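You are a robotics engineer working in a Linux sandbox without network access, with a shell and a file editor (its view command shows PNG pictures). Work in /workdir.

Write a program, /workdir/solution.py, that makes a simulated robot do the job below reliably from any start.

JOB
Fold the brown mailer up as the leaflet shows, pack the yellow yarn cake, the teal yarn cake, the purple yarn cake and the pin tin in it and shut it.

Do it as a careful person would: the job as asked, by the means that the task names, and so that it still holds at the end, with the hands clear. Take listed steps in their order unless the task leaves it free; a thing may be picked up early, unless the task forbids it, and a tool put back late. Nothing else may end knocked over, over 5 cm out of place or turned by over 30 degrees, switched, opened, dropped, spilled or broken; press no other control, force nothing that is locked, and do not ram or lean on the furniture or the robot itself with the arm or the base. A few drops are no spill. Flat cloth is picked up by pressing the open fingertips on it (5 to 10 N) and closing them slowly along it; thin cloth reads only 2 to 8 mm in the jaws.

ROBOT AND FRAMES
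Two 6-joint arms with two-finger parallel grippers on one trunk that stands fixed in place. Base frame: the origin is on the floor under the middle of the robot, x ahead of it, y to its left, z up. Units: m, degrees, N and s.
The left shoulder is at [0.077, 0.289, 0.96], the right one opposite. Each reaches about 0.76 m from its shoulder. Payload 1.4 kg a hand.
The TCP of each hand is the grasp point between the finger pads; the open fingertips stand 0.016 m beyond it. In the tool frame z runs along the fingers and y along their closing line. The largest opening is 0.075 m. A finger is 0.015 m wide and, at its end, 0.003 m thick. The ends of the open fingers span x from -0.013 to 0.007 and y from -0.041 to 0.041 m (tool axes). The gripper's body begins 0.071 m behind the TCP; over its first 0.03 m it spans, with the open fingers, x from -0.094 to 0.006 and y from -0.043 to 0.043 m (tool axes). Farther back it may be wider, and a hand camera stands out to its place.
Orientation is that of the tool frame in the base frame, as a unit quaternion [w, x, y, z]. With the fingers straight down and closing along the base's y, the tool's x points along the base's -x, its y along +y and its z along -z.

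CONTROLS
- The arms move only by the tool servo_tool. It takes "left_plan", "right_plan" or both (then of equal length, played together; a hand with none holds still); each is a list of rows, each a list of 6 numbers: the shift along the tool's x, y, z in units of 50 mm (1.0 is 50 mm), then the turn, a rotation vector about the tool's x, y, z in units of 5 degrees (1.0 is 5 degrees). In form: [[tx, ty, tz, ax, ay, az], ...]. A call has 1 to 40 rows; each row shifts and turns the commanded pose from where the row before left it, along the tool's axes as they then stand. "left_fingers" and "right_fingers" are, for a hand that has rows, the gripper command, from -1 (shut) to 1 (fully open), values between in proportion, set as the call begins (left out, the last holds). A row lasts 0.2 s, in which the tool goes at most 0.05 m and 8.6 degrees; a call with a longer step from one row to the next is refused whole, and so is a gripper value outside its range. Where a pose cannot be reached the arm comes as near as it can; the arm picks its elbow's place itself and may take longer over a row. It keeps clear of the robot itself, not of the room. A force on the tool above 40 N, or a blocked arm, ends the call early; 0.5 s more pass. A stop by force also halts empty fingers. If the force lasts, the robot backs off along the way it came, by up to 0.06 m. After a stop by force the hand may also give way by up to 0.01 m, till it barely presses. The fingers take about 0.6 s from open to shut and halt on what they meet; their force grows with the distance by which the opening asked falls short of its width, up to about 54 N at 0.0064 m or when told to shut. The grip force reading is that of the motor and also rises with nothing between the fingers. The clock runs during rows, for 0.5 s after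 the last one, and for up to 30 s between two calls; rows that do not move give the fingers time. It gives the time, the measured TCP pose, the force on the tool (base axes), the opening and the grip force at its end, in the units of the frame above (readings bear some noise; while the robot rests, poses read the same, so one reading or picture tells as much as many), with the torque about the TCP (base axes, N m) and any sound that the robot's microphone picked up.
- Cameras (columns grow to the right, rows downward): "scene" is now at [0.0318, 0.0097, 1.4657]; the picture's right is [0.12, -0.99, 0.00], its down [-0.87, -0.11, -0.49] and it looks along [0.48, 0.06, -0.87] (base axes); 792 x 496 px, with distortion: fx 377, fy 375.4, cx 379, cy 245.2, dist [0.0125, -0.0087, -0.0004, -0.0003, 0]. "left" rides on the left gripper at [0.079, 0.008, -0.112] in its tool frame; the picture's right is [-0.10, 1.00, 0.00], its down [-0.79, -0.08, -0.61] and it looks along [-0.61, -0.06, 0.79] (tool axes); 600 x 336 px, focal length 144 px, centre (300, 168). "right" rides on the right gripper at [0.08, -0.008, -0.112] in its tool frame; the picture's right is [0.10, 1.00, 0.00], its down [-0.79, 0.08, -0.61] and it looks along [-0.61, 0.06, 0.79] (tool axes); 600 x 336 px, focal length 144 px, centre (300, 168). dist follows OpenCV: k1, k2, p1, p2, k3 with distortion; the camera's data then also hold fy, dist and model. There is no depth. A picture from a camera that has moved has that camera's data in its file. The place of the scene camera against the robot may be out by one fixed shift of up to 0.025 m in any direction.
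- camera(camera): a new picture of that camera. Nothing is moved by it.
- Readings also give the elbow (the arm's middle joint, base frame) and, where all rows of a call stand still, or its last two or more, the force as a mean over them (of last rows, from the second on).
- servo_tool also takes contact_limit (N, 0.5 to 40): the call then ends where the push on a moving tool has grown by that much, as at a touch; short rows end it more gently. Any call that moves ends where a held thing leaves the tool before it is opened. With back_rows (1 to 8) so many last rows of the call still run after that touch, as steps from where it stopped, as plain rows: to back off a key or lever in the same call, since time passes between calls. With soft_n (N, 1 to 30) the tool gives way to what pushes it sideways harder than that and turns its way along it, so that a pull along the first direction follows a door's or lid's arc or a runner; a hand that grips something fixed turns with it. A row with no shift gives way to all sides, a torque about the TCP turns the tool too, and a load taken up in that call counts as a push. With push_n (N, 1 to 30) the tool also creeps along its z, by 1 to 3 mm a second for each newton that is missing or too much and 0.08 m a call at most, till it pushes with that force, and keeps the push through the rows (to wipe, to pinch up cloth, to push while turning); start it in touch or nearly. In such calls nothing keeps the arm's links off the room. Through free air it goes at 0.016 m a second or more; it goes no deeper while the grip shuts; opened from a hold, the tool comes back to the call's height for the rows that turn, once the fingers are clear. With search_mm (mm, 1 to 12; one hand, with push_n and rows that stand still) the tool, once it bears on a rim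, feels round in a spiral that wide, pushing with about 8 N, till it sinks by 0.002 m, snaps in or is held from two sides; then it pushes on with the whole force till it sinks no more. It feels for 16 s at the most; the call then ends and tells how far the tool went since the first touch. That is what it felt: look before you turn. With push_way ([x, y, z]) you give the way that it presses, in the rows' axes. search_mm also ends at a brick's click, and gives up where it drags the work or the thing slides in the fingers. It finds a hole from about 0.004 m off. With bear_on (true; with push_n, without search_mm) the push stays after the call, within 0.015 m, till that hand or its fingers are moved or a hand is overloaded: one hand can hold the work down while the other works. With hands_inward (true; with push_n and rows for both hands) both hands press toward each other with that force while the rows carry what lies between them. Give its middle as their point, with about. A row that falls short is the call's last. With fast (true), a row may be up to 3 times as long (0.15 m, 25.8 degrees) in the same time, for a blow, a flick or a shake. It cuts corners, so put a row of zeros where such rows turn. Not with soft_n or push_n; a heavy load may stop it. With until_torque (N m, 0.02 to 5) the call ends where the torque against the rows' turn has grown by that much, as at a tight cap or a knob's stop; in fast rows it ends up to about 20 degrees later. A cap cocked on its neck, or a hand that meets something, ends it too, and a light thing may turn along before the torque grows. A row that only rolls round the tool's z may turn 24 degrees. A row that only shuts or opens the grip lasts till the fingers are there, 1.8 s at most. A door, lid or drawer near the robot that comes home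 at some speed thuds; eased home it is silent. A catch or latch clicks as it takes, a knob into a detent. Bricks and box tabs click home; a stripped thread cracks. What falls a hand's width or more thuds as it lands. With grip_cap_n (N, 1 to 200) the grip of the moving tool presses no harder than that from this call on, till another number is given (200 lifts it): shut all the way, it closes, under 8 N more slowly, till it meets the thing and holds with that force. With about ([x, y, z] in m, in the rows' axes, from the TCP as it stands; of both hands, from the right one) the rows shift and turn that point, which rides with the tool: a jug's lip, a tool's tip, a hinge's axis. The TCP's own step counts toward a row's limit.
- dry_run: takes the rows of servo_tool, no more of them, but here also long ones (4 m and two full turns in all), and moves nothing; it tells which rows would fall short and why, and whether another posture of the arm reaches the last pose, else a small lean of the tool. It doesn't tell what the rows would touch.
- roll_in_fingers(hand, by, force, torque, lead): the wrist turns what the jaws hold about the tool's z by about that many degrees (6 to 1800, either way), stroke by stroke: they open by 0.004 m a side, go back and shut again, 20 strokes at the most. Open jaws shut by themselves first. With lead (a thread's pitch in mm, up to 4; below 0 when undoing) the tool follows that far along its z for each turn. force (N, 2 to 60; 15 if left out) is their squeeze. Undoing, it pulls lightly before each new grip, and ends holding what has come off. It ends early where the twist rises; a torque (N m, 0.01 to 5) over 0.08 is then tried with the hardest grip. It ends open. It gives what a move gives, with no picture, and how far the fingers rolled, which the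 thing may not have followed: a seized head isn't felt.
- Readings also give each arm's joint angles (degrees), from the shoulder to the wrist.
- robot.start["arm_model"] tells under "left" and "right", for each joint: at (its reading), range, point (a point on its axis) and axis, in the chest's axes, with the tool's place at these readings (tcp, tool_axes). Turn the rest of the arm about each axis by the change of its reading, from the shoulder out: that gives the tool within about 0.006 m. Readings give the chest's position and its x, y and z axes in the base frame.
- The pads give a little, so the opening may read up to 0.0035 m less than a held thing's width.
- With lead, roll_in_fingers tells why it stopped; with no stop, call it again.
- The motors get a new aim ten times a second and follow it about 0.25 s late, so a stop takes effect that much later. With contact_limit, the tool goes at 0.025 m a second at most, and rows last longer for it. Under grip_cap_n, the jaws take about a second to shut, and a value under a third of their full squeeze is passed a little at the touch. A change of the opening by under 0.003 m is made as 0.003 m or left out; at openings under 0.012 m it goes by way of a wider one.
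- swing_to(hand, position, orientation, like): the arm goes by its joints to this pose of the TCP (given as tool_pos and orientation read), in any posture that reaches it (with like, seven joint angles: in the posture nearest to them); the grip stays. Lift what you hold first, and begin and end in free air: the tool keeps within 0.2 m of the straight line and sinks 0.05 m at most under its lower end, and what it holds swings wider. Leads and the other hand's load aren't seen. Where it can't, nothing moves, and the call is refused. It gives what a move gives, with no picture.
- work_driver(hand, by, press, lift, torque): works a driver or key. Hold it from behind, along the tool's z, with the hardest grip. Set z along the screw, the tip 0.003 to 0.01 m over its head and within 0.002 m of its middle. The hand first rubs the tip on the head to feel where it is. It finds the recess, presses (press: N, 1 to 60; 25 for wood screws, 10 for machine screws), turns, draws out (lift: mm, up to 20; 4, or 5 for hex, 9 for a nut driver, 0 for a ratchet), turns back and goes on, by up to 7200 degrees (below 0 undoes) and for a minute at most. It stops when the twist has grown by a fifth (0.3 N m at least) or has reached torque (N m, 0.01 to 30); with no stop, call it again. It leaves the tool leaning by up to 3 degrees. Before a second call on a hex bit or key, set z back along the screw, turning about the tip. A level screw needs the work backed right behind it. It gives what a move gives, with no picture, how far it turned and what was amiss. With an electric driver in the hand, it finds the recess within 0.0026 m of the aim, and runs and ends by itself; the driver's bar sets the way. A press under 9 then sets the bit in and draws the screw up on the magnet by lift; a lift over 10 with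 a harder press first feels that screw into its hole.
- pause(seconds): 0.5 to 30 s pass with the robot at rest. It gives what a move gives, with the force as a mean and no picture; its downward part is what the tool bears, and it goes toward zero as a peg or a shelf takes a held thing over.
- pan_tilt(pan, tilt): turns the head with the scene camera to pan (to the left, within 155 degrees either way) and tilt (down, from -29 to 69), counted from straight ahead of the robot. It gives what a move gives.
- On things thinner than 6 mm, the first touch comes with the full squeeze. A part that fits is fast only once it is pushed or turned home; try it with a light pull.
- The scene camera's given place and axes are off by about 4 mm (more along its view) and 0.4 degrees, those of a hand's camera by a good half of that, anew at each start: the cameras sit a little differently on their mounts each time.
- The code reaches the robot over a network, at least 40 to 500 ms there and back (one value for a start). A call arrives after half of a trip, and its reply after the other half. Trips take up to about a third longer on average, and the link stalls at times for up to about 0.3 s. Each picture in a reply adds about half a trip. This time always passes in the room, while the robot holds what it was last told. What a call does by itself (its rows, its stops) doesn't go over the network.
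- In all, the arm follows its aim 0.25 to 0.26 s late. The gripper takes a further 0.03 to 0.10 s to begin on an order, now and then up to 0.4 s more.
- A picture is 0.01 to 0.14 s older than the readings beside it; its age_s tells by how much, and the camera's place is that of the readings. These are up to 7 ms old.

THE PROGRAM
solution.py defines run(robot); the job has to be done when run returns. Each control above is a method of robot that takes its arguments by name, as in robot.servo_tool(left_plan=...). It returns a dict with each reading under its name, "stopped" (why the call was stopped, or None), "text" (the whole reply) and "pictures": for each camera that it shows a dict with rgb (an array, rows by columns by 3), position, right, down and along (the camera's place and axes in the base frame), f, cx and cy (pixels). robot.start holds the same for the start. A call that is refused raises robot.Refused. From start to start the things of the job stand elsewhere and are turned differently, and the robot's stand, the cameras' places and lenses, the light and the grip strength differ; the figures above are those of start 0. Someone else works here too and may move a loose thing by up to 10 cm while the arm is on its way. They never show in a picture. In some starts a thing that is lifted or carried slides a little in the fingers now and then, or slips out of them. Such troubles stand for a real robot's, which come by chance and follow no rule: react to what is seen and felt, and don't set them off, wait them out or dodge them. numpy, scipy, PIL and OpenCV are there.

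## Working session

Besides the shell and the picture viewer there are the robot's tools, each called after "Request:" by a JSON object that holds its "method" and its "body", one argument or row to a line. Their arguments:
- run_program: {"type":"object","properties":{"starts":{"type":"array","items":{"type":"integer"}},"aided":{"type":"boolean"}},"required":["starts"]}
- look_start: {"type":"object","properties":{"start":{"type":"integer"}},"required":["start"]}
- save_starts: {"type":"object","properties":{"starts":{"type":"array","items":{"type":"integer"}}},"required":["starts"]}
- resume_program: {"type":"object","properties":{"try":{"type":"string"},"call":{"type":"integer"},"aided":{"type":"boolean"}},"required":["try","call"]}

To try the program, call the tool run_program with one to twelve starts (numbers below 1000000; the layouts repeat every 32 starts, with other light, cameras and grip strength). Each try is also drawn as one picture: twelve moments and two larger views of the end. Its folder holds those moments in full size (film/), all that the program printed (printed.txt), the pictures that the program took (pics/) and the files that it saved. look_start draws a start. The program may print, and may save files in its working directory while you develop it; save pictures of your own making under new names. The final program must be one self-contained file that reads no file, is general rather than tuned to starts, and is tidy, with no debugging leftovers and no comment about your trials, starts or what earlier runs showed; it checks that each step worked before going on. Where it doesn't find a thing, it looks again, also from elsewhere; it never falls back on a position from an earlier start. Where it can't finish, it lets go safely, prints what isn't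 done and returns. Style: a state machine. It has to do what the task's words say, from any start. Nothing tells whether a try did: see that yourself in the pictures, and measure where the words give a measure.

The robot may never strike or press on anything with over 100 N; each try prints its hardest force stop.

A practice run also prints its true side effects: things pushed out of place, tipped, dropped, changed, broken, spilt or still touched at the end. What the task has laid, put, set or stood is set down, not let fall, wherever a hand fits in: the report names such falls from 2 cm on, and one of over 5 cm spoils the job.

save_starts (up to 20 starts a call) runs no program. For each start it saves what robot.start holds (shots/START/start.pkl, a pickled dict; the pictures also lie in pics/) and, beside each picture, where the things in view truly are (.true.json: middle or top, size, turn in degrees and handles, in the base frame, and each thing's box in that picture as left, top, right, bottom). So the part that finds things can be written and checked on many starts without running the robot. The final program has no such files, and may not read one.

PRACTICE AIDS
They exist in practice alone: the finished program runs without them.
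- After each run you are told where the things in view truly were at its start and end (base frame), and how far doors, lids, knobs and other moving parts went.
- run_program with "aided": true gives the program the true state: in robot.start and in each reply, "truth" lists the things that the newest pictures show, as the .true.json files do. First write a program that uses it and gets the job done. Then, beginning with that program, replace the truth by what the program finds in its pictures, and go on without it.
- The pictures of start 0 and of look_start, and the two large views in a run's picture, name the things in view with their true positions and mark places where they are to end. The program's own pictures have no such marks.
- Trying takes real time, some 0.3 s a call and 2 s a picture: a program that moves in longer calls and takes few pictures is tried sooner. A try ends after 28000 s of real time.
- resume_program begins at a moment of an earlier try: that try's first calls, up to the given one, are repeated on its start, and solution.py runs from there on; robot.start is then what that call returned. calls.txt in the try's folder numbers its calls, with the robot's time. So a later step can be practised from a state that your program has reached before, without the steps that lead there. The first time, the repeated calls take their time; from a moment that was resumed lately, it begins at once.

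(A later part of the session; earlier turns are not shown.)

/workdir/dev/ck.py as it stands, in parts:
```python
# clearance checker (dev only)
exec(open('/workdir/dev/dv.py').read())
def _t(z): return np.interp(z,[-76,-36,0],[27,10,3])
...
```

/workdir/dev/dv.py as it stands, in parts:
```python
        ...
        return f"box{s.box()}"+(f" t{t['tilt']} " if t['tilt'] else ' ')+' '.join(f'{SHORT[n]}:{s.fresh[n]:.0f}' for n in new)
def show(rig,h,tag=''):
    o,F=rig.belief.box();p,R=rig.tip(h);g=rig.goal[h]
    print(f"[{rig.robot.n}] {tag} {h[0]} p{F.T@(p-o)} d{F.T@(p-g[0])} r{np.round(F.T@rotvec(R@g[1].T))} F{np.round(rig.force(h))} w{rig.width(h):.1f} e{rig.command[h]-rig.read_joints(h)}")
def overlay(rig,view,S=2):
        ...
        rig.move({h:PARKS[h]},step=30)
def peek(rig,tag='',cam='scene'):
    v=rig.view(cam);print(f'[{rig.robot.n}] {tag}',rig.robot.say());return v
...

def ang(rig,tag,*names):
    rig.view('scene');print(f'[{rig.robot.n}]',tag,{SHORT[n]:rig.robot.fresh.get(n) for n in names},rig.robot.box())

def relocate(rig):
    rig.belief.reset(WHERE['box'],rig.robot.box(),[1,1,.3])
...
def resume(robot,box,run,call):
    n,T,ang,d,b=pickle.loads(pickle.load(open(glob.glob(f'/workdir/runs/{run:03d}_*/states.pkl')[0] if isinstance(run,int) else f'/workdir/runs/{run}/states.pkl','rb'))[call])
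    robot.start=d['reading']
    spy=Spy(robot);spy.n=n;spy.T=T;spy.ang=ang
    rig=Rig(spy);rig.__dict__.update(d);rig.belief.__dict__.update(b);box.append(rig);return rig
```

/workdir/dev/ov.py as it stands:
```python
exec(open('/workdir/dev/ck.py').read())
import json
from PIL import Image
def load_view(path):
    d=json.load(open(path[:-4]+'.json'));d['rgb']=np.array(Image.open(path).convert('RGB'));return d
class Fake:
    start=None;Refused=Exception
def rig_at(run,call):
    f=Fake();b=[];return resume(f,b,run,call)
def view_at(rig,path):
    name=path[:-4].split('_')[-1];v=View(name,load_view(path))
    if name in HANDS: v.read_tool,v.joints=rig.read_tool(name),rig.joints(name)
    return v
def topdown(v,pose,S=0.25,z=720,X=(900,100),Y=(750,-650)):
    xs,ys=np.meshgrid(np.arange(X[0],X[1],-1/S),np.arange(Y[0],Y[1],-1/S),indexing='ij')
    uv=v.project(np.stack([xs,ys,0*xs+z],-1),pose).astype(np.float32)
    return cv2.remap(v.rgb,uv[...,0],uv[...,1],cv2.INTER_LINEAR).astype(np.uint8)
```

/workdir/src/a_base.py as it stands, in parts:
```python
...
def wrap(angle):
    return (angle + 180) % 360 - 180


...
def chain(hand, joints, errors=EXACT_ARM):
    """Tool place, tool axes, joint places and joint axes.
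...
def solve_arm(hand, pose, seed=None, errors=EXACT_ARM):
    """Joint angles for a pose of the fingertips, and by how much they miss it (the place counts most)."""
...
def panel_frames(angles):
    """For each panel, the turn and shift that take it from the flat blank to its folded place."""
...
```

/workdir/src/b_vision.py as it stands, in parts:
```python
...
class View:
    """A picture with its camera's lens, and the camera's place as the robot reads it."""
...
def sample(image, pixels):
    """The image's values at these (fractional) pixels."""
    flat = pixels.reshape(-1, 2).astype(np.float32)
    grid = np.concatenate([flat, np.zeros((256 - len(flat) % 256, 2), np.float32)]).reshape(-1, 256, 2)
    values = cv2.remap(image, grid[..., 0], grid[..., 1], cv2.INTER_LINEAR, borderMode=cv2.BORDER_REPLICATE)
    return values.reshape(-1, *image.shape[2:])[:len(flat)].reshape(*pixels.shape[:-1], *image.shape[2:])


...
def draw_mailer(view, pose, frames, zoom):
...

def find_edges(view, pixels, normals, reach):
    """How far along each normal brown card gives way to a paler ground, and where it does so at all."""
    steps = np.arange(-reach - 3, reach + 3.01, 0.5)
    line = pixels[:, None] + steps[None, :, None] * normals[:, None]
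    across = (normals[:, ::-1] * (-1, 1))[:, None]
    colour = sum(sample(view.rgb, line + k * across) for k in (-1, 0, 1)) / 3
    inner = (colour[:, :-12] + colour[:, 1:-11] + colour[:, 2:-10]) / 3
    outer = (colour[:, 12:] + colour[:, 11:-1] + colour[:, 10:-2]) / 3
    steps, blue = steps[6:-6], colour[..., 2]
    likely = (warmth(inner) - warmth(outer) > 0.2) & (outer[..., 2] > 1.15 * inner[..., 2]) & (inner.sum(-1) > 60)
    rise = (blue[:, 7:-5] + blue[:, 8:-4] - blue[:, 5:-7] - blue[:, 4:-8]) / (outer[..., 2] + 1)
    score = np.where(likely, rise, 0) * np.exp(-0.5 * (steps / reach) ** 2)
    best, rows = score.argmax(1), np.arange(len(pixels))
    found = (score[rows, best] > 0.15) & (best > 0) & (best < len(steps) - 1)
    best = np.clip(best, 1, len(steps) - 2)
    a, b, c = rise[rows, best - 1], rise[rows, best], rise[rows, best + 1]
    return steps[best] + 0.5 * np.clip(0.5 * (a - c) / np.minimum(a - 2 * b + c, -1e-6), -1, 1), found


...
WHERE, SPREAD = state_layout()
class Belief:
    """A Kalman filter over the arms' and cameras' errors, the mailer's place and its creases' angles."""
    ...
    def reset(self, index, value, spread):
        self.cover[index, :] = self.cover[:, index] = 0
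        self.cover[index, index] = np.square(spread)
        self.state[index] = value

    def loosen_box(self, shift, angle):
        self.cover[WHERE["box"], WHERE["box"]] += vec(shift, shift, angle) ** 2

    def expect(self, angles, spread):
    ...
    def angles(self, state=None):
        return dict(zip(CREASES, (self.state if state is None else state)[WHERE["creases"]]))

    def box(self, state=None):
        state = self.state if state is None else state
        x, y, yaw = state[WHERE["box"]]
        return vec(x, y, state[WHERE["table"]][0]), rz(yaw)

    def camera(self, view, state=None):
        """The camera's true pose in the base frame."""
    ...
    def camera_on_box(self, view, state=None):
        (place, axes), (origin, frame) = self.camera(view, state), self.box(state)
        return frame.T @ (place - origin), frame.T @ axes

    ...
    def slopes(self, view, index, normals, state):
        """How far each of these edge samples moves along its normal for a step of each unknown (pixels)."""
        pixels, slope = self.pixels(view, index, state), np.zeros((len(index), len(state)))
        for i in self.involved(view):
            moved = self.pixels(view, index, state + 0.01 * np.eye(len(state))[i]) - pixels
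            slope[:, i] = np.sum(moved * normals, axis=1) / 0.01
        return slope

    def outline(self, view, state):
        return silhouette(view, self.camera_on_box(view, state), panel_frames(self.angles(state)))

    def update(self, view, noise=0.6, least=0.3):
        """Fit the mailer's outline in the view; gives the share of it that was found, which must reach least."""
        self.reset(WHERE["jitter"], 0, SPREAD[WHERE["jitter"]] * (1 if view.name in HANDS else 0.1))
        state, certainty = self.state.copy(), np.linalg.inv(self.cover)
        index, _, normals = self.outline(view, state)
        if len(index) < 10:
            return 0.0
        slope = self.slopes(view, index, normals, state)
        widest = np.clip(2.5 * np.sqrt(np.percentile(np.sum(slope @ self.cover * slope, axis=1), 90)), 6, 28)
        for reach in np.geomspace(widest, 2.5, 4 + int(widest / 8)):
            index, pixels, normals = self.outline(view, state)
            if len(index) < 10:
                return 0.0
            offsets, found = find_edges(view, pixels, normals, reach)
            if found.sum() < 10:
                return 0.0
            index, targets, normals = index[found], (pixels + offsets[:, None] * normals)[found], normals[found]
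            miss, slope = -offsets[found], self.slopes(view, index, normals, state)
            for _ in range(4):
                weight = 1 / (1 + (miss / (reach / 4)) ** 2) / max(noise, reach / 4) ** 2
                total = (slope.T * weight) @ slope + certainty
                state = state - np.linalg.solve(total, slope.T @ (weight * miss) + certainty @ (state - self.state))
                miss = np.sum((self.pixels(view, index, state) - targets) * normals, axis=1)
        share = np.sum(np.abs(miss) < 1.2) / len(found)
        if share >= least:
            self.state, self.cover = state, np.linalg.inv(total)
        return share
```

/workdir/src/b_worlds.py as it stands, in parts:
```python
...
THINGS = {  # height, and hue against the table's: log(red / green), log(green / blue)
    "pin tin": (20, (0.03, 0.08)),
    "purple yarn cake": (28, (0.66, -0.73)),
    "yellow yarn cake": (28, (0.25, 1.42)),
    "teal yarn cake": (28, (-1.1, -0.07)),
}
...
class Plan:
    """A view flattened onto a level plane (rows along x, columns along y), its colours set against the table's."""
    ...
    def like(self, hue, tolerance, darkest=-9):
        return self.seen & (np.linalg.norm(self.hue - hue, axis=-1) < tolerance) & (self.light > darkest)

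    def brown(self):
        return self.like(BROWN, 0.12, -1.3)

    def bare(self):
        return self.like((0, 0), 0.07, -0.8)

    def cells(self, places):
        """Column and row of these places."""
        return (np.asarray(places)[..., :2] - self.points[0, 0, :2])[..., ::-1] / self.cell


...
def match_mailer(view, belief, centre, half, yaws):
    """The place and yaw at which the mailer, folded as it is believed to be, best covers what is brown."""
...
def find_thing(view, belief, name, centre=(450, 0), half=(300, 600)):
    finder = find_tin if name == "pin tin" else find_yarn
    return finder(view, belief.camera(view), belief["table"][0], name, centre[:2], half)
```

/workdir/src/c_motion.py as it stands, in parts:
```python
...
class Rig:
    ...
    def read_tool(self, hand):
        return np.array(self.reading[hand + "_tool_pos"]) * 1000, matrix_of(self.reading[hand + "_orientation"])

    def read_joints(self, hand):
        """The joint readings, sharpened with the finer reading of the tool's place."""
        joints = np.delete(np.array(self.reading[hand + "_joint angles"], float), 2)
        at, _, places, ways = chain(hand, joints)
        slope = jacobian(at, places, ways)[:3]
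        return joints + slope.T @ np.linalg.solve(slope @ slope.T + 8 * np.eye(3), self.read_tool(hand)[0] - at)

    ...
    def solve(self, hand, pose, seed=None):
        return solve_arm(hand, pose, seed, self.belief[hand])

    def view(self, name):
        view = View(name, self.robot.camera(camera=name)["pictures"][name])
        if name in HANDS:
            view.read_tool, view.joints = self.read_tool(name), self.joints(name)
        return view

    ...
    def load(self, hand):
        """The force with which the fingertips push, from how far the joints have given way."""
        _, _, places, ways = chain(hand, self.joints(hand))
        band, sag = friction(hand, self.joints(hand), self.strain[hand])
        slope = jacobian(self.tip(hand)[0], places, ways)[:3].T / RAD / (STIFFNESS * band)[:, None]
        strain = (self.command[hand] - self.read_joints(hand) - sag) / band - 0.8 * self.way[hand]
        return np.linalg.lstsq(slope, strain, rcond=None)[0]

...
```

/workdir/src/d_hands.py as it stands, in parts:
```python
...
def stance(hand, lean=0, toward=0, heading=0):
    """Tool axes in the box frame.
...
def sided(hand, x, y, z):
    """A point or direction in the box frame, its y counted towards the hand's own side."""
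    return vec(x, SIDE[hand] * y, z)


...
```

```bash
cd /workdir; python3 - <<'E'
s=open('dev/dv.py').read()
a=s.index("PARKS=");b=s.index("def peek")
s=s[:a]+s[b:]
s=s.replace("def show(","def show_(").replace("def ang(rig","def ang_(rig").replace("def relocate(rig)","def true_box(rig)")
open('dev/dv.py','w').write(s)
E
cat >> src/b_worlds.py <<'E'


def find_table(view, belief):
    """How far the table reaches towards the robot (x) and to the right (y); beyond lies a darker, grained floor."""
    plan = Plan(view, belief.camera(view), belief["table"][0], (400, -50), (260, 550), 2)
    grain = cv2.blur(np.abs(plan.light - cv2.blur(plan.light, (5, 5))), (5, 5))
    top = (plan.bare() & (grain < 0.02)).astype(float) - (~plan.brown() & ((grain > 0.03) | (plan.light < -1)))
    xs, ys = plan.points[:, 0, 0], plan.points[0, :, 1]

    def edge(profile, places):
        rise = np.convolve(profile, np.r_[np.ones(12), -np.ones(12)], "valid")
        return places[rise.argmax() + 12]

    front = edge(top[xs < 400][:, np.abs(ys - 100) < 350].mean(1), xs)
    return front, edge(top[(xs > front) & (xs < front + 120)][:, ys < -200].mean(0), ys)


def find_leaflet(view, belief):
    """The near right corner of the leaflet's stand and its yaw, from the large brown drawing in that corner."""
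    plan = Plan(view, belief.camera(view), belief["table"][0], (680, 250), (220, 350), 2)
    mailer = draw_mailer(view, belief.camera_on_box(view), panel_frames(belief.angles()), 1)
    mask = plan.like((0.22, 0.32), 0.22, -1.8) & (sample(cv2.dilate(mailer, np.ones((7, 7))), plan.pixels) == 0)
    count, labels, stats, _ = cv2.connectedComponentsWithStats(cv2.medianBlur(mask.astype(np.uint8), 5))
    wide = [i for i in range(1, count) if stats[i, cv2.CC_STAT_AREA] * plan.cell ** 2 > 7500]
    if not wide:
        return None
    drawing = min((plan.points[labels == i] for i in wide), key=lambda points: points[:, 0].mean())
    yaws = np.arange(-25, 30, 0.5)
    yaw = yaws[np.argmin([np.mean(depth - np.percentile(depth, 3)) for depth in (drawing @ rz(a)[:, 0] for a in yaws)])]
    local = drawing @ rz(yaw)
    near = np.percentile(local[:, 0], 0.5)
    right = np.percentile(local[local[:, 0] < near + 20, 1], 1)
    return rz(yaw) @ vec(near - 20, right - 20, belief["table"][0]), yaw
E
cat > dev/surv.py <<'E'
exec(open('/workdir/dev/ov.py').read())
LEAF={5:(574,417,17),20:(611,394,7),25:(593,399,7),2:(610,446,7),3:(639,453,6),6:(652,281,0),8:(677,361,-10),12:(704,352,9)}
def clean():
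    out={}
    for d in sorted(glob.glob('/workdir/runs/*_start*')):
        n=int(os.path.basename(d)[:3]);s=int(d.split('start')[1])
        fs=sorted(glob.glob(d+'/pics/00[4-9]_scene.png'))
        if n>=88 and fs: out[s]=fs[0]
    return out
def shot_truth(s):
    T={}
    for f in glob.glob(f'/workdir/shots/{s%32}/pics/*.true.json'):
        for t in json.load(open(f))['things']: T[t['name']]=t
    t=T['brown mailer'];return vec(t['centre'][0]*1000,t['centre'][1]*1000,wrap(t['yaw']+90)),{n:vec(*T[n]['centre'][:2],.72)*1000 for n in THINGS}
def first_belief(v):
    b=Belief();b.reset(WHERE['box'],(400,0,0),(100,100,30))
    p,sc=match_mailer(v,b,(420,-50),(240,320),range(-180,180,4));b.reset(WHERE['box'],p,(10,10,4));b.update(v);return b
E
cat > /tmp/a.py <<'E'
exec(open('/workdir/dev/surv.py').read())
ims=[]
for s,f in sorted(clean().items()):
    v=View('scene',load_view(f));b=first_belief(v);tb,T=shot_truth(s);e=b['box']-tb;o=''
    for n in THINGS:
        r=find_thing(v,b,n);o+=' '+n[:3]+(str(np.round(r[:2]-T[n][:2]-e[:2]).astype(int)) if r is not None else '-')
    fr,ri=find_table(v,b);L=find_leaflet(v,b);t=''
    if s%32 in LEAF:
        x,y,a=LEAF[s%32];t=(vec(x,y,0)+rz(a)@vec(-96.5,-210,0))[:2],a
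    print(s%32,o,round(fr-e[0]),round(ri-e[1]),L and ((L[0]-e)[:2],L[1]),t)
    P=Plan(v,b.camera(v),720,(480,0),(340,600),4);a=sample(v.rgb,P.pixels).astype(np.uint8).copy()
    def ln(p,q): cv2.line(a,*[tuple(np.round(P.cells(u)).astype(int)) for u in(p,q)],(255,0,0),1)
    ln((fr,ri),(fr,600));ln((fr,ri),(800,ri))
    if L: ln(L[0],L[0]+rz(L[1])@vec(0,420,0));ln(L[0],L[0]+rz(L[1])@vec(190,0,0))
    ims.append(a[::-1,::-1])
ims+=[ims[0]*0]*(-len(ims)%4)
Image.fromarray(np.vstack([np.hstack(ims[i:i+4]) for i in range(0,len(ims),4)])).save('dev/m.png')
E
python3 /tmp/a.py
```

```text
0  pin[-2 -1] pur[-1 -1] yel[-1  1] tea[1 0] 328 -396 (array([593.3, 137.4]), np.float64(-7.0)) 
1  pin[ 0 -1] pur[ 0 -2] yel[-1  0] tea[-1  1] 277 -446 (array([597.7, 103.7]), np.float64(-6.5)) 
2  pin[-3 -1] pur[-1 -1] yel[1 2] tea[1 1] 200 -346 (array([520.3, 234.5]), np.float64(0.0)) (array([539.8, 225.8]), 7)
3  pin[-3 -2] pur[-2  1] yel[3 2] tea[3 3] 228 -297 (array([549.6, 245.1]), np.float64(0.0)) (array([565. , 234.1]), 6)
4  pin[-1 -1] pur[ 0 -1] yel[1 1] tea[1 0] 273 -447 (array([597. , 118.7]), np.float64(-5.5)) 
5  pin[ 2 -1] pur[2 0] yel[-2  0] tea[-2  1] 207 -346 (array([538. , 186.6]), np.float64(13.5)) (array([543.1, 188. ]), 17)
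6  pin[-5  0] pur[-3 -2] yel[ 2 -1] tea[2 2] 225 -498 (array([543.3,  76.3]), np.float64(-4.0)) (array([555.5,  71. ]), 0)
7  pin[ 0 -1] pur[ 1 -1] yel[-1  1] tea[-1  0] 279 -395 (array([626.9, 188.9]), np.float64(0.0)) 
8  pin[-1 -1] pur[-1  0] yel[0 2] tea[1 1] 275 -397 (array([535.6, 184. ]), np.float64(-14.5)) (array([545.5, 170.9]), -10)
9  pin[-3 -2] pur[-1 -1] yel[1 1] tea[2 0] 272 -346 (array([621.5, 221.1]), np.float64(-6.5)) 
10  pin[-1 -3] pur[ 0 -1] yel[1 1] tea[ 1 -1] 275 -399 (array([583.6, 183.6]), np.float64(-11.5)) 
20  pin[-2 -2] pur[-1  0] yel[1 1] tea[1 2] 200 -346 (array([534.9, 177.8]), np.float64(4.5)) (array([540.8, 173.8]), 7)
21  pin[ 1 -1] pur[1 0] yel[0 1] tea[-2  0] 277 -495 (array([655. , -21.8]), np.float64(21.0)) 
25  pin[-1  0] pur[ 1 -1] yel[0 1] tea[0 1] 202 -345 (array([516. , 181.5]), np.float64(4.0)) (array([522.8, 178.8]), 7)
```

View /workdir/dev/m.png

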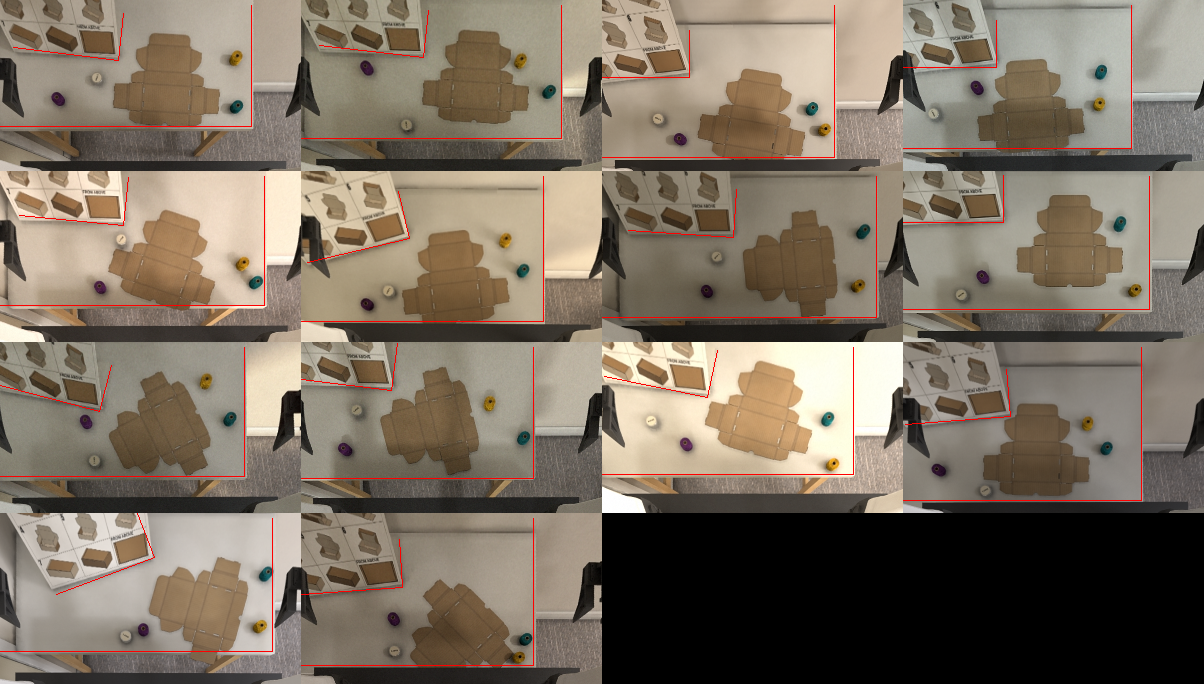

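```bash
cd /workdir; python3 - <<'E'
s=open('src/b_worlds.py').read()
a=s.index("    yaws = np.arange(-25, 30, 0.5)")
s=s[:a]+'''    yaws = np.arange(-25, 30, 0.5)
    depths = [drawing @ rz(yaw)[:, 0] for yaw in yaws]
    yaw = yaws[np.argmax([np.sum(np.clip(np.percentile(depth, 0.3) + 6 - depth, 0, 6)) for depth in depths])]
    local = drawing @ rz(yaw)
    near = np.percentile(local[:, 0], 0.3)
    right = np.percentile(local[local[:, 0] < near + 20, 1], 1)
    return rz(yaw) @ vec(near - 17, right - 22, belief["table"][0]), yaw
'''
open('src/b_worlds.py','w').write(s)

s=open('src/b_vision.py').read()
s=s.replace('''    steps = np.arange(-reach - 3, reach + 3.01, 0.5)
''','''    steps = np.arange(-np.ceil(reach.max()) - 3, np.ceil(reach.max()) + 3.01, 0.5)
''').replace('''score = np.where(likely, rise, 0) * np.exp(-0.5 * (steps / reach) ** 2)''','''away = np.abs(steps) / reach[:, None]
    score = np.where(likely & (away <= 1), rise, 0) * np.exp(-0.5 * away ** 2)''').replace("find_edges(view, pixels, normals, reach):\n    \"\"\"How far along each normal brown","find_edges(view, pixels, normals, reach):\n    \"\"\"How far along each normal, within its reach, brown")
s=s.replace('''    def loosen_box(self, shift, angle):
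        self.cover[WHERE["box"], WHERE["box"]] += vec(shift, shift, angle) ** 2
''','''    def loosen(self, name, spread):
        self.cover[WHERE[name], WHERE[name]] += np.square(spread)

    def copy(self):
        other = Belief()
        other.state, other.cover = self.state.copy(), self.cover.copy()
        return other
''')
a=s.index('    def update(')
s=s[:a]+'''    def update(self, view, noise=0.6):
        """Fit the mailer's outline in the view; gives the share of the outline that was found."""
        self.reset(WHERE["jitter"], 0, SPREAD[WHERE["jitter"]] * (1 if view.name in HANDS else 0.1))
        state, certainty = self.state.copy(), np.linalg.inv(self.cover)
        for width in (1, 0.75, 0.5, 0.25, 0, 0):
            index, pixels, normals = self.outline(view, state)
            if len(index) < 10:
                return 0.0
            slope = self.slopes(view, index, normals, state)
            reach = 2.5 * np.clip(np.sqrt(np.sum(slope @ self.cover * slope, axis=1)), 2, 11) ** width
            offsets, found = find_edges(view, pixels, normals, reach)
            if found.sum() < 10:
                return 0.0
            index, targets, normals = index[found], (pixels + offsets[:, None] * normals)[found], normals[found]
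            miss, slope, scale = -offsets[found], slope[found], reach[found] / 4
            for _ in range(4):
                weight = 1 / (1 + (miss / scale) ** 2) / np.maximum(noise, scale) ** 2
                total = (slope.T * weight) @ slope + certainty
                state = state - np.linalg.solve(total, slope.T @ (weight * miss) + certainty @ (state - self.state))
                miss = np.sum((self.pixels(view, index, state) - targets) * normals, axis=1)
        share = np.sum(np.abs(miss) < 1.2) / len(found)
        if share > 0.25:
            self.state, self.cover = state, np.linalg.inv(total)
        return share
'''
open('src/b_vision.py','w').write(s)
E
cat > /tmp/a.py <<'E'
exec(open('/workdir/dev/surv.py').read())
for s,f in sorted(clean().items()):
    if s%32 not in LEAF: continue
    v=View('scene',load_view(f));b=first_belief(v);tb,T=shot_truth(s);e=b['box']-tb;e[2]=0
    L=find_leaflet(v,b);x,y,a=LEAF[s%32]
    print(s%32,L[0]-e-(vec(x,y,720)+rz(a)@vec(-96.5,-210,0)),L[1]-a)
E
python3 /tmp/a.py
cat > /tmp/b.py <<'E'
exec(open('/workdir/dev/surv.py').read())
def replay(d,truth=None,spread=None):
    S=pickle.load(open(d+'/states.pkl','rb'));b=None;out=[]
    for f in sorted(glob.glob(d+'/pics/*.png'))[3:]:
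        n=int(os.path.basename(f)[:3]);name=f[:-4].split('_')[-1]
        k=max(c for c in S if c<n);rig=resume(Fake(),[],os.path.basename(d),k);v=view_at(rig,f)
        if b is None:
            b=first_belief(v)
            if truth is not None:
                b=Belief();b.reset(WHERE['box'],truth,(.3,.3,.3));b.reset(WHERE['table'],720,.1);b.update(v)
        elif len(out)<12: out.append(b.update(v))
    return b,out
for s in (37,52,57):
    d=f'/workdir/runs/088_start{s}';tb=shot_truth(s)[0]
    a,o1=replay(d);b,o2=replay(d,tb)
    print(s,np.round(o1,1),a['box']-tb)
    for h in HANDS:
        print('  ',b[h],b[h+' camera'])
        E=[]
        for p,R in (((0,180,3),stance(h)),((54,120,20),stance(h,56,100,10)),((-54,38,30),stance(h,35,90,90)),((0,95,40),stance(h,38)),((54,10,180),stance(h,46,90,90))):
            q=solve_arm(h,(vec(390,-20,720)+sided(h,*p),R))[0];r=[]
            for B in(a,b):
                at,F=chain(h,q,B[h])[:2];o,G=B.box();r.append(G.T@(at+F@TIP-o))
            E.append(r[0]-r[1])
        print('     ',*E)
E
python3 /tmp/b.py
```

```text
2 [-2.3  2.8  0. ] 0.0
3 [1.3 4.7 0.1] 1.0
5 [ 2.8 -2.9  0.1] -1.0
6 [-1.7 -0.8  0. ] 0.0
8 [-0.2  6.7 -0. ] 0.0
20 [2.5 0.9 0.1] 0.5
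25 [1.8 0.2 0. ] 0.0
37 [0.8 0.7 0.8 0.7 0.8 0.7 0.8 0.7 0.8 0.7 0.7 0.7] [10.4 -5.3 -0.2]
   [-1.1  0.7 -0.2 -1.  -0.7  0.1 -6.5 -5.2  5.9  1.4 -0.5  0.2  1.2 -2.8  0.9] [ 1.  -0.6  1.5 -1.4 -0.4  0.2]
      [-0.1  0.   0.1] [-0.   0.1  0.2] [-0.1  0.  -0. ] [-0.1 -0.  -0. ] [-0.2  0.1  0.2]
   [ -1.2  -0.3   0.1  -0.1  -0.2  -0.2 -10.7   5.7  -4.5  -0.1  -1.4  -0.1  -1.5  -0.9   0.5] [ 0.  -1.2  1.1  0.3  0.2  0.1]
      [-0.2  0.1 -0.2] [-0.2  0.  -0.2] [-0.   0.1 -0.2] [-0.1  0.1 -0.1] [ 0.1  0.1 -0.2]
52 [0.8 0.7 0.8 0.7 0.7 0.7 0.8 0.7 0.9 0.7 0.7 0.7] [-3.  -4.3  0.3]
   [ 0.7  2.1 -2.  -0.1  0.3  1.2  8.3  8.7  8.4  1.3  1.1 -0.4  2.5 -3.6  0.7] [ 4.5  0.9 -1.5  0.5  0.7  0.1]
      [ 0.2 -0.  -0.1] [ 0.1 -0.  -0.2] [ 0.1 -0.  -0.1] [ 0.1 -0.  -0. ] [ 0.1 -0.1 -0.1]
   [ -0.6  -0.3  -0.9   0.9  -0.5   0.1  -7.1   0.8 -13.8   0.8  -0.3   0.2  -2.9  -0.5   0.4] [-0.6 -2.2 -1.7  0.5  0.2  0. ]
      [-0.1  0.1  0. ] [-0.1  0.1 -0. ] [-0.   0.   0.1] [-0.1  0.   0.1] [ 0.   0.1 -0. ]
57 [0.8 0.8 0.  0.6 0.5 0.3 0.8 0.7 0.8 0.8 0.8 0.7] [ 2.3  9.5 -0.1]
   [  0.7  -1.8   3.9  -2.6   0.7  -0.6  -2.1 -14.3 -11.6   0.2  -3.6  -0.7  -5.8   1.    0.1] [ 0.3  4.9  1.5  0.8 -1.7  0.3]
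      [ 0.5  0.1 -0.2] [ 0.4  0.1 -0.6] [ 0.2 -0.1  0.2] [ 0.5 -0.1  0.3] [-0.5 -0.4 -0.4]
   [-1.   0.9 -0.2 -0.  -0.3  0.1  2.4 -0.   9.7 -1.4  0.9  0.  -0.7 -3.   0.9] [-3.   0.1 -0.7  0.5 -0.2 -0.3]
      [-0.   0.   0.1] [-0.   0.   0.1] [0.  0.1 0.2] [0.  0.  0.2] [0.  0.1 0.2]
```

```bash
cd /workdir; sed -i 's/reach = 2.5 \* np.clip(np.sqrt(np.sum(slope @ self.cover \* slope, axis=1)), 2, 11) \*\* width/reach = 2.5 * np.clip(1.6 * np.sqrt(np.sum(slope @ self.cover * slope, axis=1)), 3.2, 12) ** width/' src/b_vision.py; python3 /tmp/b.py | grep -v "^      "; cat > /tmp/c.py <<'E'
exec(open('/tmp/b.py').read().split('for s in (37')[0])
d='/workdir/runs/088_start57';S=pickle.load(open(d+'/states.pkl','rb'));b=None;ims=[]
for f in sorted(glob.glob(d+'/pics/*.png'))[3:10]:
    n=int(os.path.basename(f)[:3]);k=max(c for c in S if c<n);rig=resume(Fake(),[],os.path.basename(d),k);v=view_at(rig,f)
    if b is None: b=first_belief(v);continue
    rig.belief=b;pre=overlay(rig,v,1);b.update(v);ims.append(np.hstack([pre,overlay(rig,v,1)]))
Image.fromarray(np.vstack(ims[:4])).save('dev/m.png')
E
python3 /tmp/c.py
```

```text
37 [0.8 0.7 0.8 0.7 0.8 0.7 0.8 0.7 0.8 0.7 0.7 0.7] [10.3 -5.4 -0.2]
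   [-1.1  0.7 -0.2 -1.  -0.7  0.1 -6.5 -5.2  5.9  1.4 -0.5  0.2  1.2 -2.8  1. ] [ 1.  -0.6  1.4 -1.4 -0.4  0.2]
   [ -1.2  -0.3   0.1  -0.1  -0.2  -0.2 -10.8   5.7  -4.5  -0.1  -1.4  -0.1  -1.5  -0.9   0.5] [ 0.  -1.2  1.1  0.3  0.2  0.1]
52 [0.8 0.7 0.8 0.7 0.7 0.7 0.8 0.7 0.9 0.7 0.7 0.7] [-3.  -4.3  0.3]
   [ 0.7  2.1 -2.  -0.1  0.3  1.2  8.3  8.7  8.4  1.3  1.1 -0.4  2.5 -3.6  0.7] [ 4.5  0.9 -1.5  0.5  0.7  0.1]
   [ -0.6  -0.3  -0.9   0.9  -0.5   0.1  -7.1   0.8 -13.8   0.8  -0.3   0.2  -2.9  -0.5   0.4] [-0.6 -2.2 -1.7  0.5  0.2  0. ]
57 [0.8 0.8 0.  0.6 0.7 0.6 0.8 0.7 0.8 0.8 0.8 0.7] [ 3.4  7.5 -0. ]
   [  0.6   0.1   3.2  -2.    1.1   0.   -5.8  -8.9 -12.8  -1.4  -4.8  -1.   -5.3   3.2   3. ] [-0.6  5.4  1.5  1.  -1.7  0.8]
   [-0.9  0.9 -0.1 -0.1 -0.3  0.   2.7 -0.3  9.5 -1.4  0.9  0.  -0.6 -2.8  0.9] [-3.   0.1 -0.9  0.5 -0.2 -0.3]
```

View /workdir/dev/m.png

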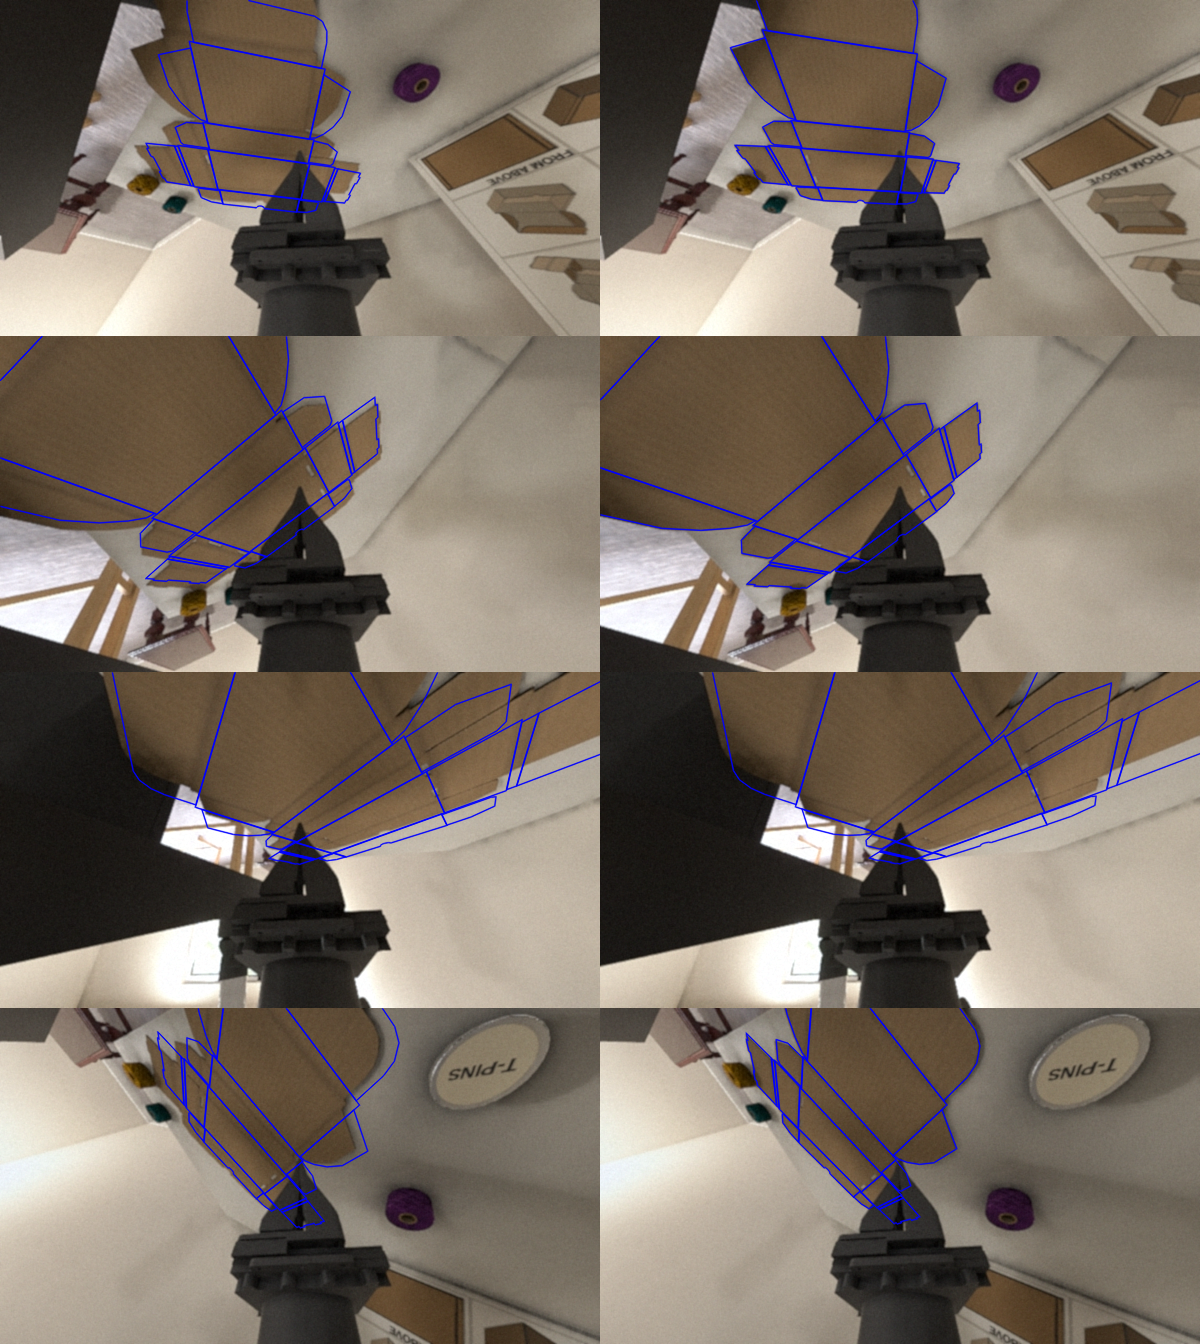

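```bash
cd /workdir; ls runs/088_start57/pics/*.png | xargs -n1 basename | tr '\n' ' '; head -20 runs/088_start57/calls.txt | tr '\n' ';'; cat > /tmp/c.py <<'E'
exec(open('/tmp/b.py').read().split('for s in (37')[0])
d='/workdir/runs/088_start57';S=pickle.load(open(d+'/states.pkl','rb'));print(sorted(S))
for f in sorted(glob.glob(d+'/pics/*.png'))[4:10]:
    n=int(os.path.basename(f)[:3]);k=max(c for c in S if c<n);rig=resume(Fake(),[],os.path.basename(d),k);v=view_at(rig,f)
    print(n,k,v.read_tool[1].T@(v.read_pose[0]-v.read_tool[0]),rig.read_joints('left'),rig.tip('left')[0]-rig.goal['left'][0])
E
python3 /tmp/c.py
```

```text
000_left.png 000_right.png 000_scene.png 006_scene.png 008_left.png 011_left.png 013_left.png 016_left.png 018_left.png 021_left.png 025_right.png 027_right.png 030_right.png 032_right.png 035_right.png 037_right.png 040_scene.png 041_left.png 042_right.png 1 2.6 s servo_tool;2 3.4 s swing_to;3 4.1 s swing_to;4 5.3 s pan_tilt;5 5.4 s camera;6 9.4 s servo_tool;7 9.5 s camera;8 12.2 s servo_tool;9 12.3 s camera;10 15.0 s servo_tool;11 15.1 s camera;12 19.2 s servo_tool;13 19.3 s camera;14 21.6 s servo_tool;15 21.6 s camera;16 24.9 s servo_tool;17 25.0 s camera;18 28.1 s servo_tool;19 31.3 s servo_tool;20 31.3 s camera;[0, 4, 5, 6, 7, 8, 9, 10, 11, 12, 13, 14, 15, 16, 17, 18, 19, 20, 21, 22, 23, 24, 25, 26, 27, 28, 29, 30, 31, 32, 33, 34]
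8 7 [  79.     7.9 -111.5] [39.  31.9 95.  54.  89.3  8.6] [  5.6 -10.   -4.9]
11 10 [  15.3   21.5 -133.5] [ 46.8  25.2 123.2  12.9  68.3 -35.8] [-0.8  1.  -1.5]
13 12 [ 44.3  -1.  -56. ] [ 17.5  31.3 119.   25.   59.8  22.9] [ 0.4  2.2 -1.7]
16 15 [  -8.8  126.8 -194.2] [ 38.3  32.  120.8   0.6  82.4  66.9] [-4.2  1.1 -2.3]
18 17 [ 44.3 -37.4 -46.3] [42.5 49.7 80.4 66.  78.3 23.3] [-0.9  0.9 -1.8]
21 20 [  22.  -319.8   51.5] [-19.4   0.6 106.4  77.8  89.1 -16.5] [-6.3 -2.6  4.1]
```

```bash
cd /workdir; python3 - <<'E'
s=open('/tmp/b.py').read()
s=s.replace("k=max(c for c in S if c<n);rig=resume(Fake(),[],os.path.basename(d),k);v=view_at(rig,f)","k=CALLS.pop(0)-1;rig=resume(Fake(),[],os.path.basename(d),k);v=view_at(rig,f)")
s=s.replace("b=None;out=[]","b=None;out=[];CALLS=[int(l.split()[0]) for l in open(d+'/calls.txt') if 'camera' in l]")
open('/tmp/b.py','w').write(s)
E
python3 /tmp/b.py; df -h /workdir | tail -1
```

```text
37 [0.8 0.7 0.8 0.7 0.8 0.7 0.8 0.7 0.8 0.7 0.7 0.7] [ 5.1 -6.  -0. ]
   [ 0.6  0.5  0.1 -0.3  2.2  1.7  0.9  0.4 -2.2  0.1 -0.6 -0.2  1.4  0.4 -1.2] [ 1.3  1.1 -2.4 -0.1 -0.4 -0.1]
      [ 0.1  0.  -0. ] [-0.   0.1 -0.1] [ 0. -0.  0.] [ 0.  -0.1  0.1] [ 0.  -0.   0.1]
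   [ 0.1  0.4  0.3 -1.6  0.7  1.  -4.9  2.2 -2.8 -0.4 -0.7 -0.   1.3 -0.5 -1.2] [ 3.6 -0.2 -3.4  0.  -0.2  0. ]
      [-0.1 -0.   0. ] [-0. -0.  0.] [-0.  0. -0.] [-0. -0. -0.] [-0.  -0.1  0. ]
52 [0.8 0.7 0.8 0.7 0.7 0.7 0.8 0.7 0.9 0.7 0.7 0.7] [-7.1  0.8  0. ]
   [-0.3  0.3  0.5  2.5 -0.5 -1.  12.9 -2.2 -3.   0.3 -0.7  0.1  0.6  0.1 -1.4] [-2.   1.1  0.3 -0.1 -0.2 -0. ]
      [ 0.1 -0.  -0. ] [ 0.2 -0.   0. ] [ 0.1  0.1 -0. ] [ 0.1  0.1 -0.1] [ 0.1  0.1 -0. ]
   [ 0.2  0.3  0.4 -1.5 -0.6  1.  -1.3 -1.9 -2.3 -0.3 -0.6  0.1  0.6 -1.  -0. ] [ 2.1  0.5 -0.3 -0.1 -0.2  0. ]
      [0.  0.1 0. ] [0.  0.2 0.1] [-0.  0. -0.] [ 0.  0. -0.] [-0.1  0.1 -0.1]
57 [0.8 0.8 0.7 0.6 0.8 0.7 0.8 0.6 0.8 0.8 0.8 0.7] [ 6.9  3.2 -0.7]
   [ -0.1   0.5  -0.1  -4.8   0.8  -2.7 -20.7  -5.7  -3.5   0.7  -0.8   0.    1.4  -2.9  -0.6] [-1.  -0.9  1.7 -0.2 -0.3  0.2]
      [ 0.2  0.1 -0.1] [ 0.2  0.  -0.1] [-0.   0.1  0. ] [0.1 0.1 0. ] [-0.2 -0.2  0. ]
   [-0.3  1.1  0.6  1.2 -0.3  0.5  8.4  3.  -2.2 -0.4 -1.3 -0.1  0.8 -0.2 -0.4] [ 0.3  0.3 -2.9  0.  -0.2  0. ]
      [-0.1  0.   0. ] [-0.   0.1 -0. ] [-0.  0.  0.] [0.  0.  0.1] [-0.   0.   0.1]
/dev/vda        252G  2.6G   79G   4% /
```

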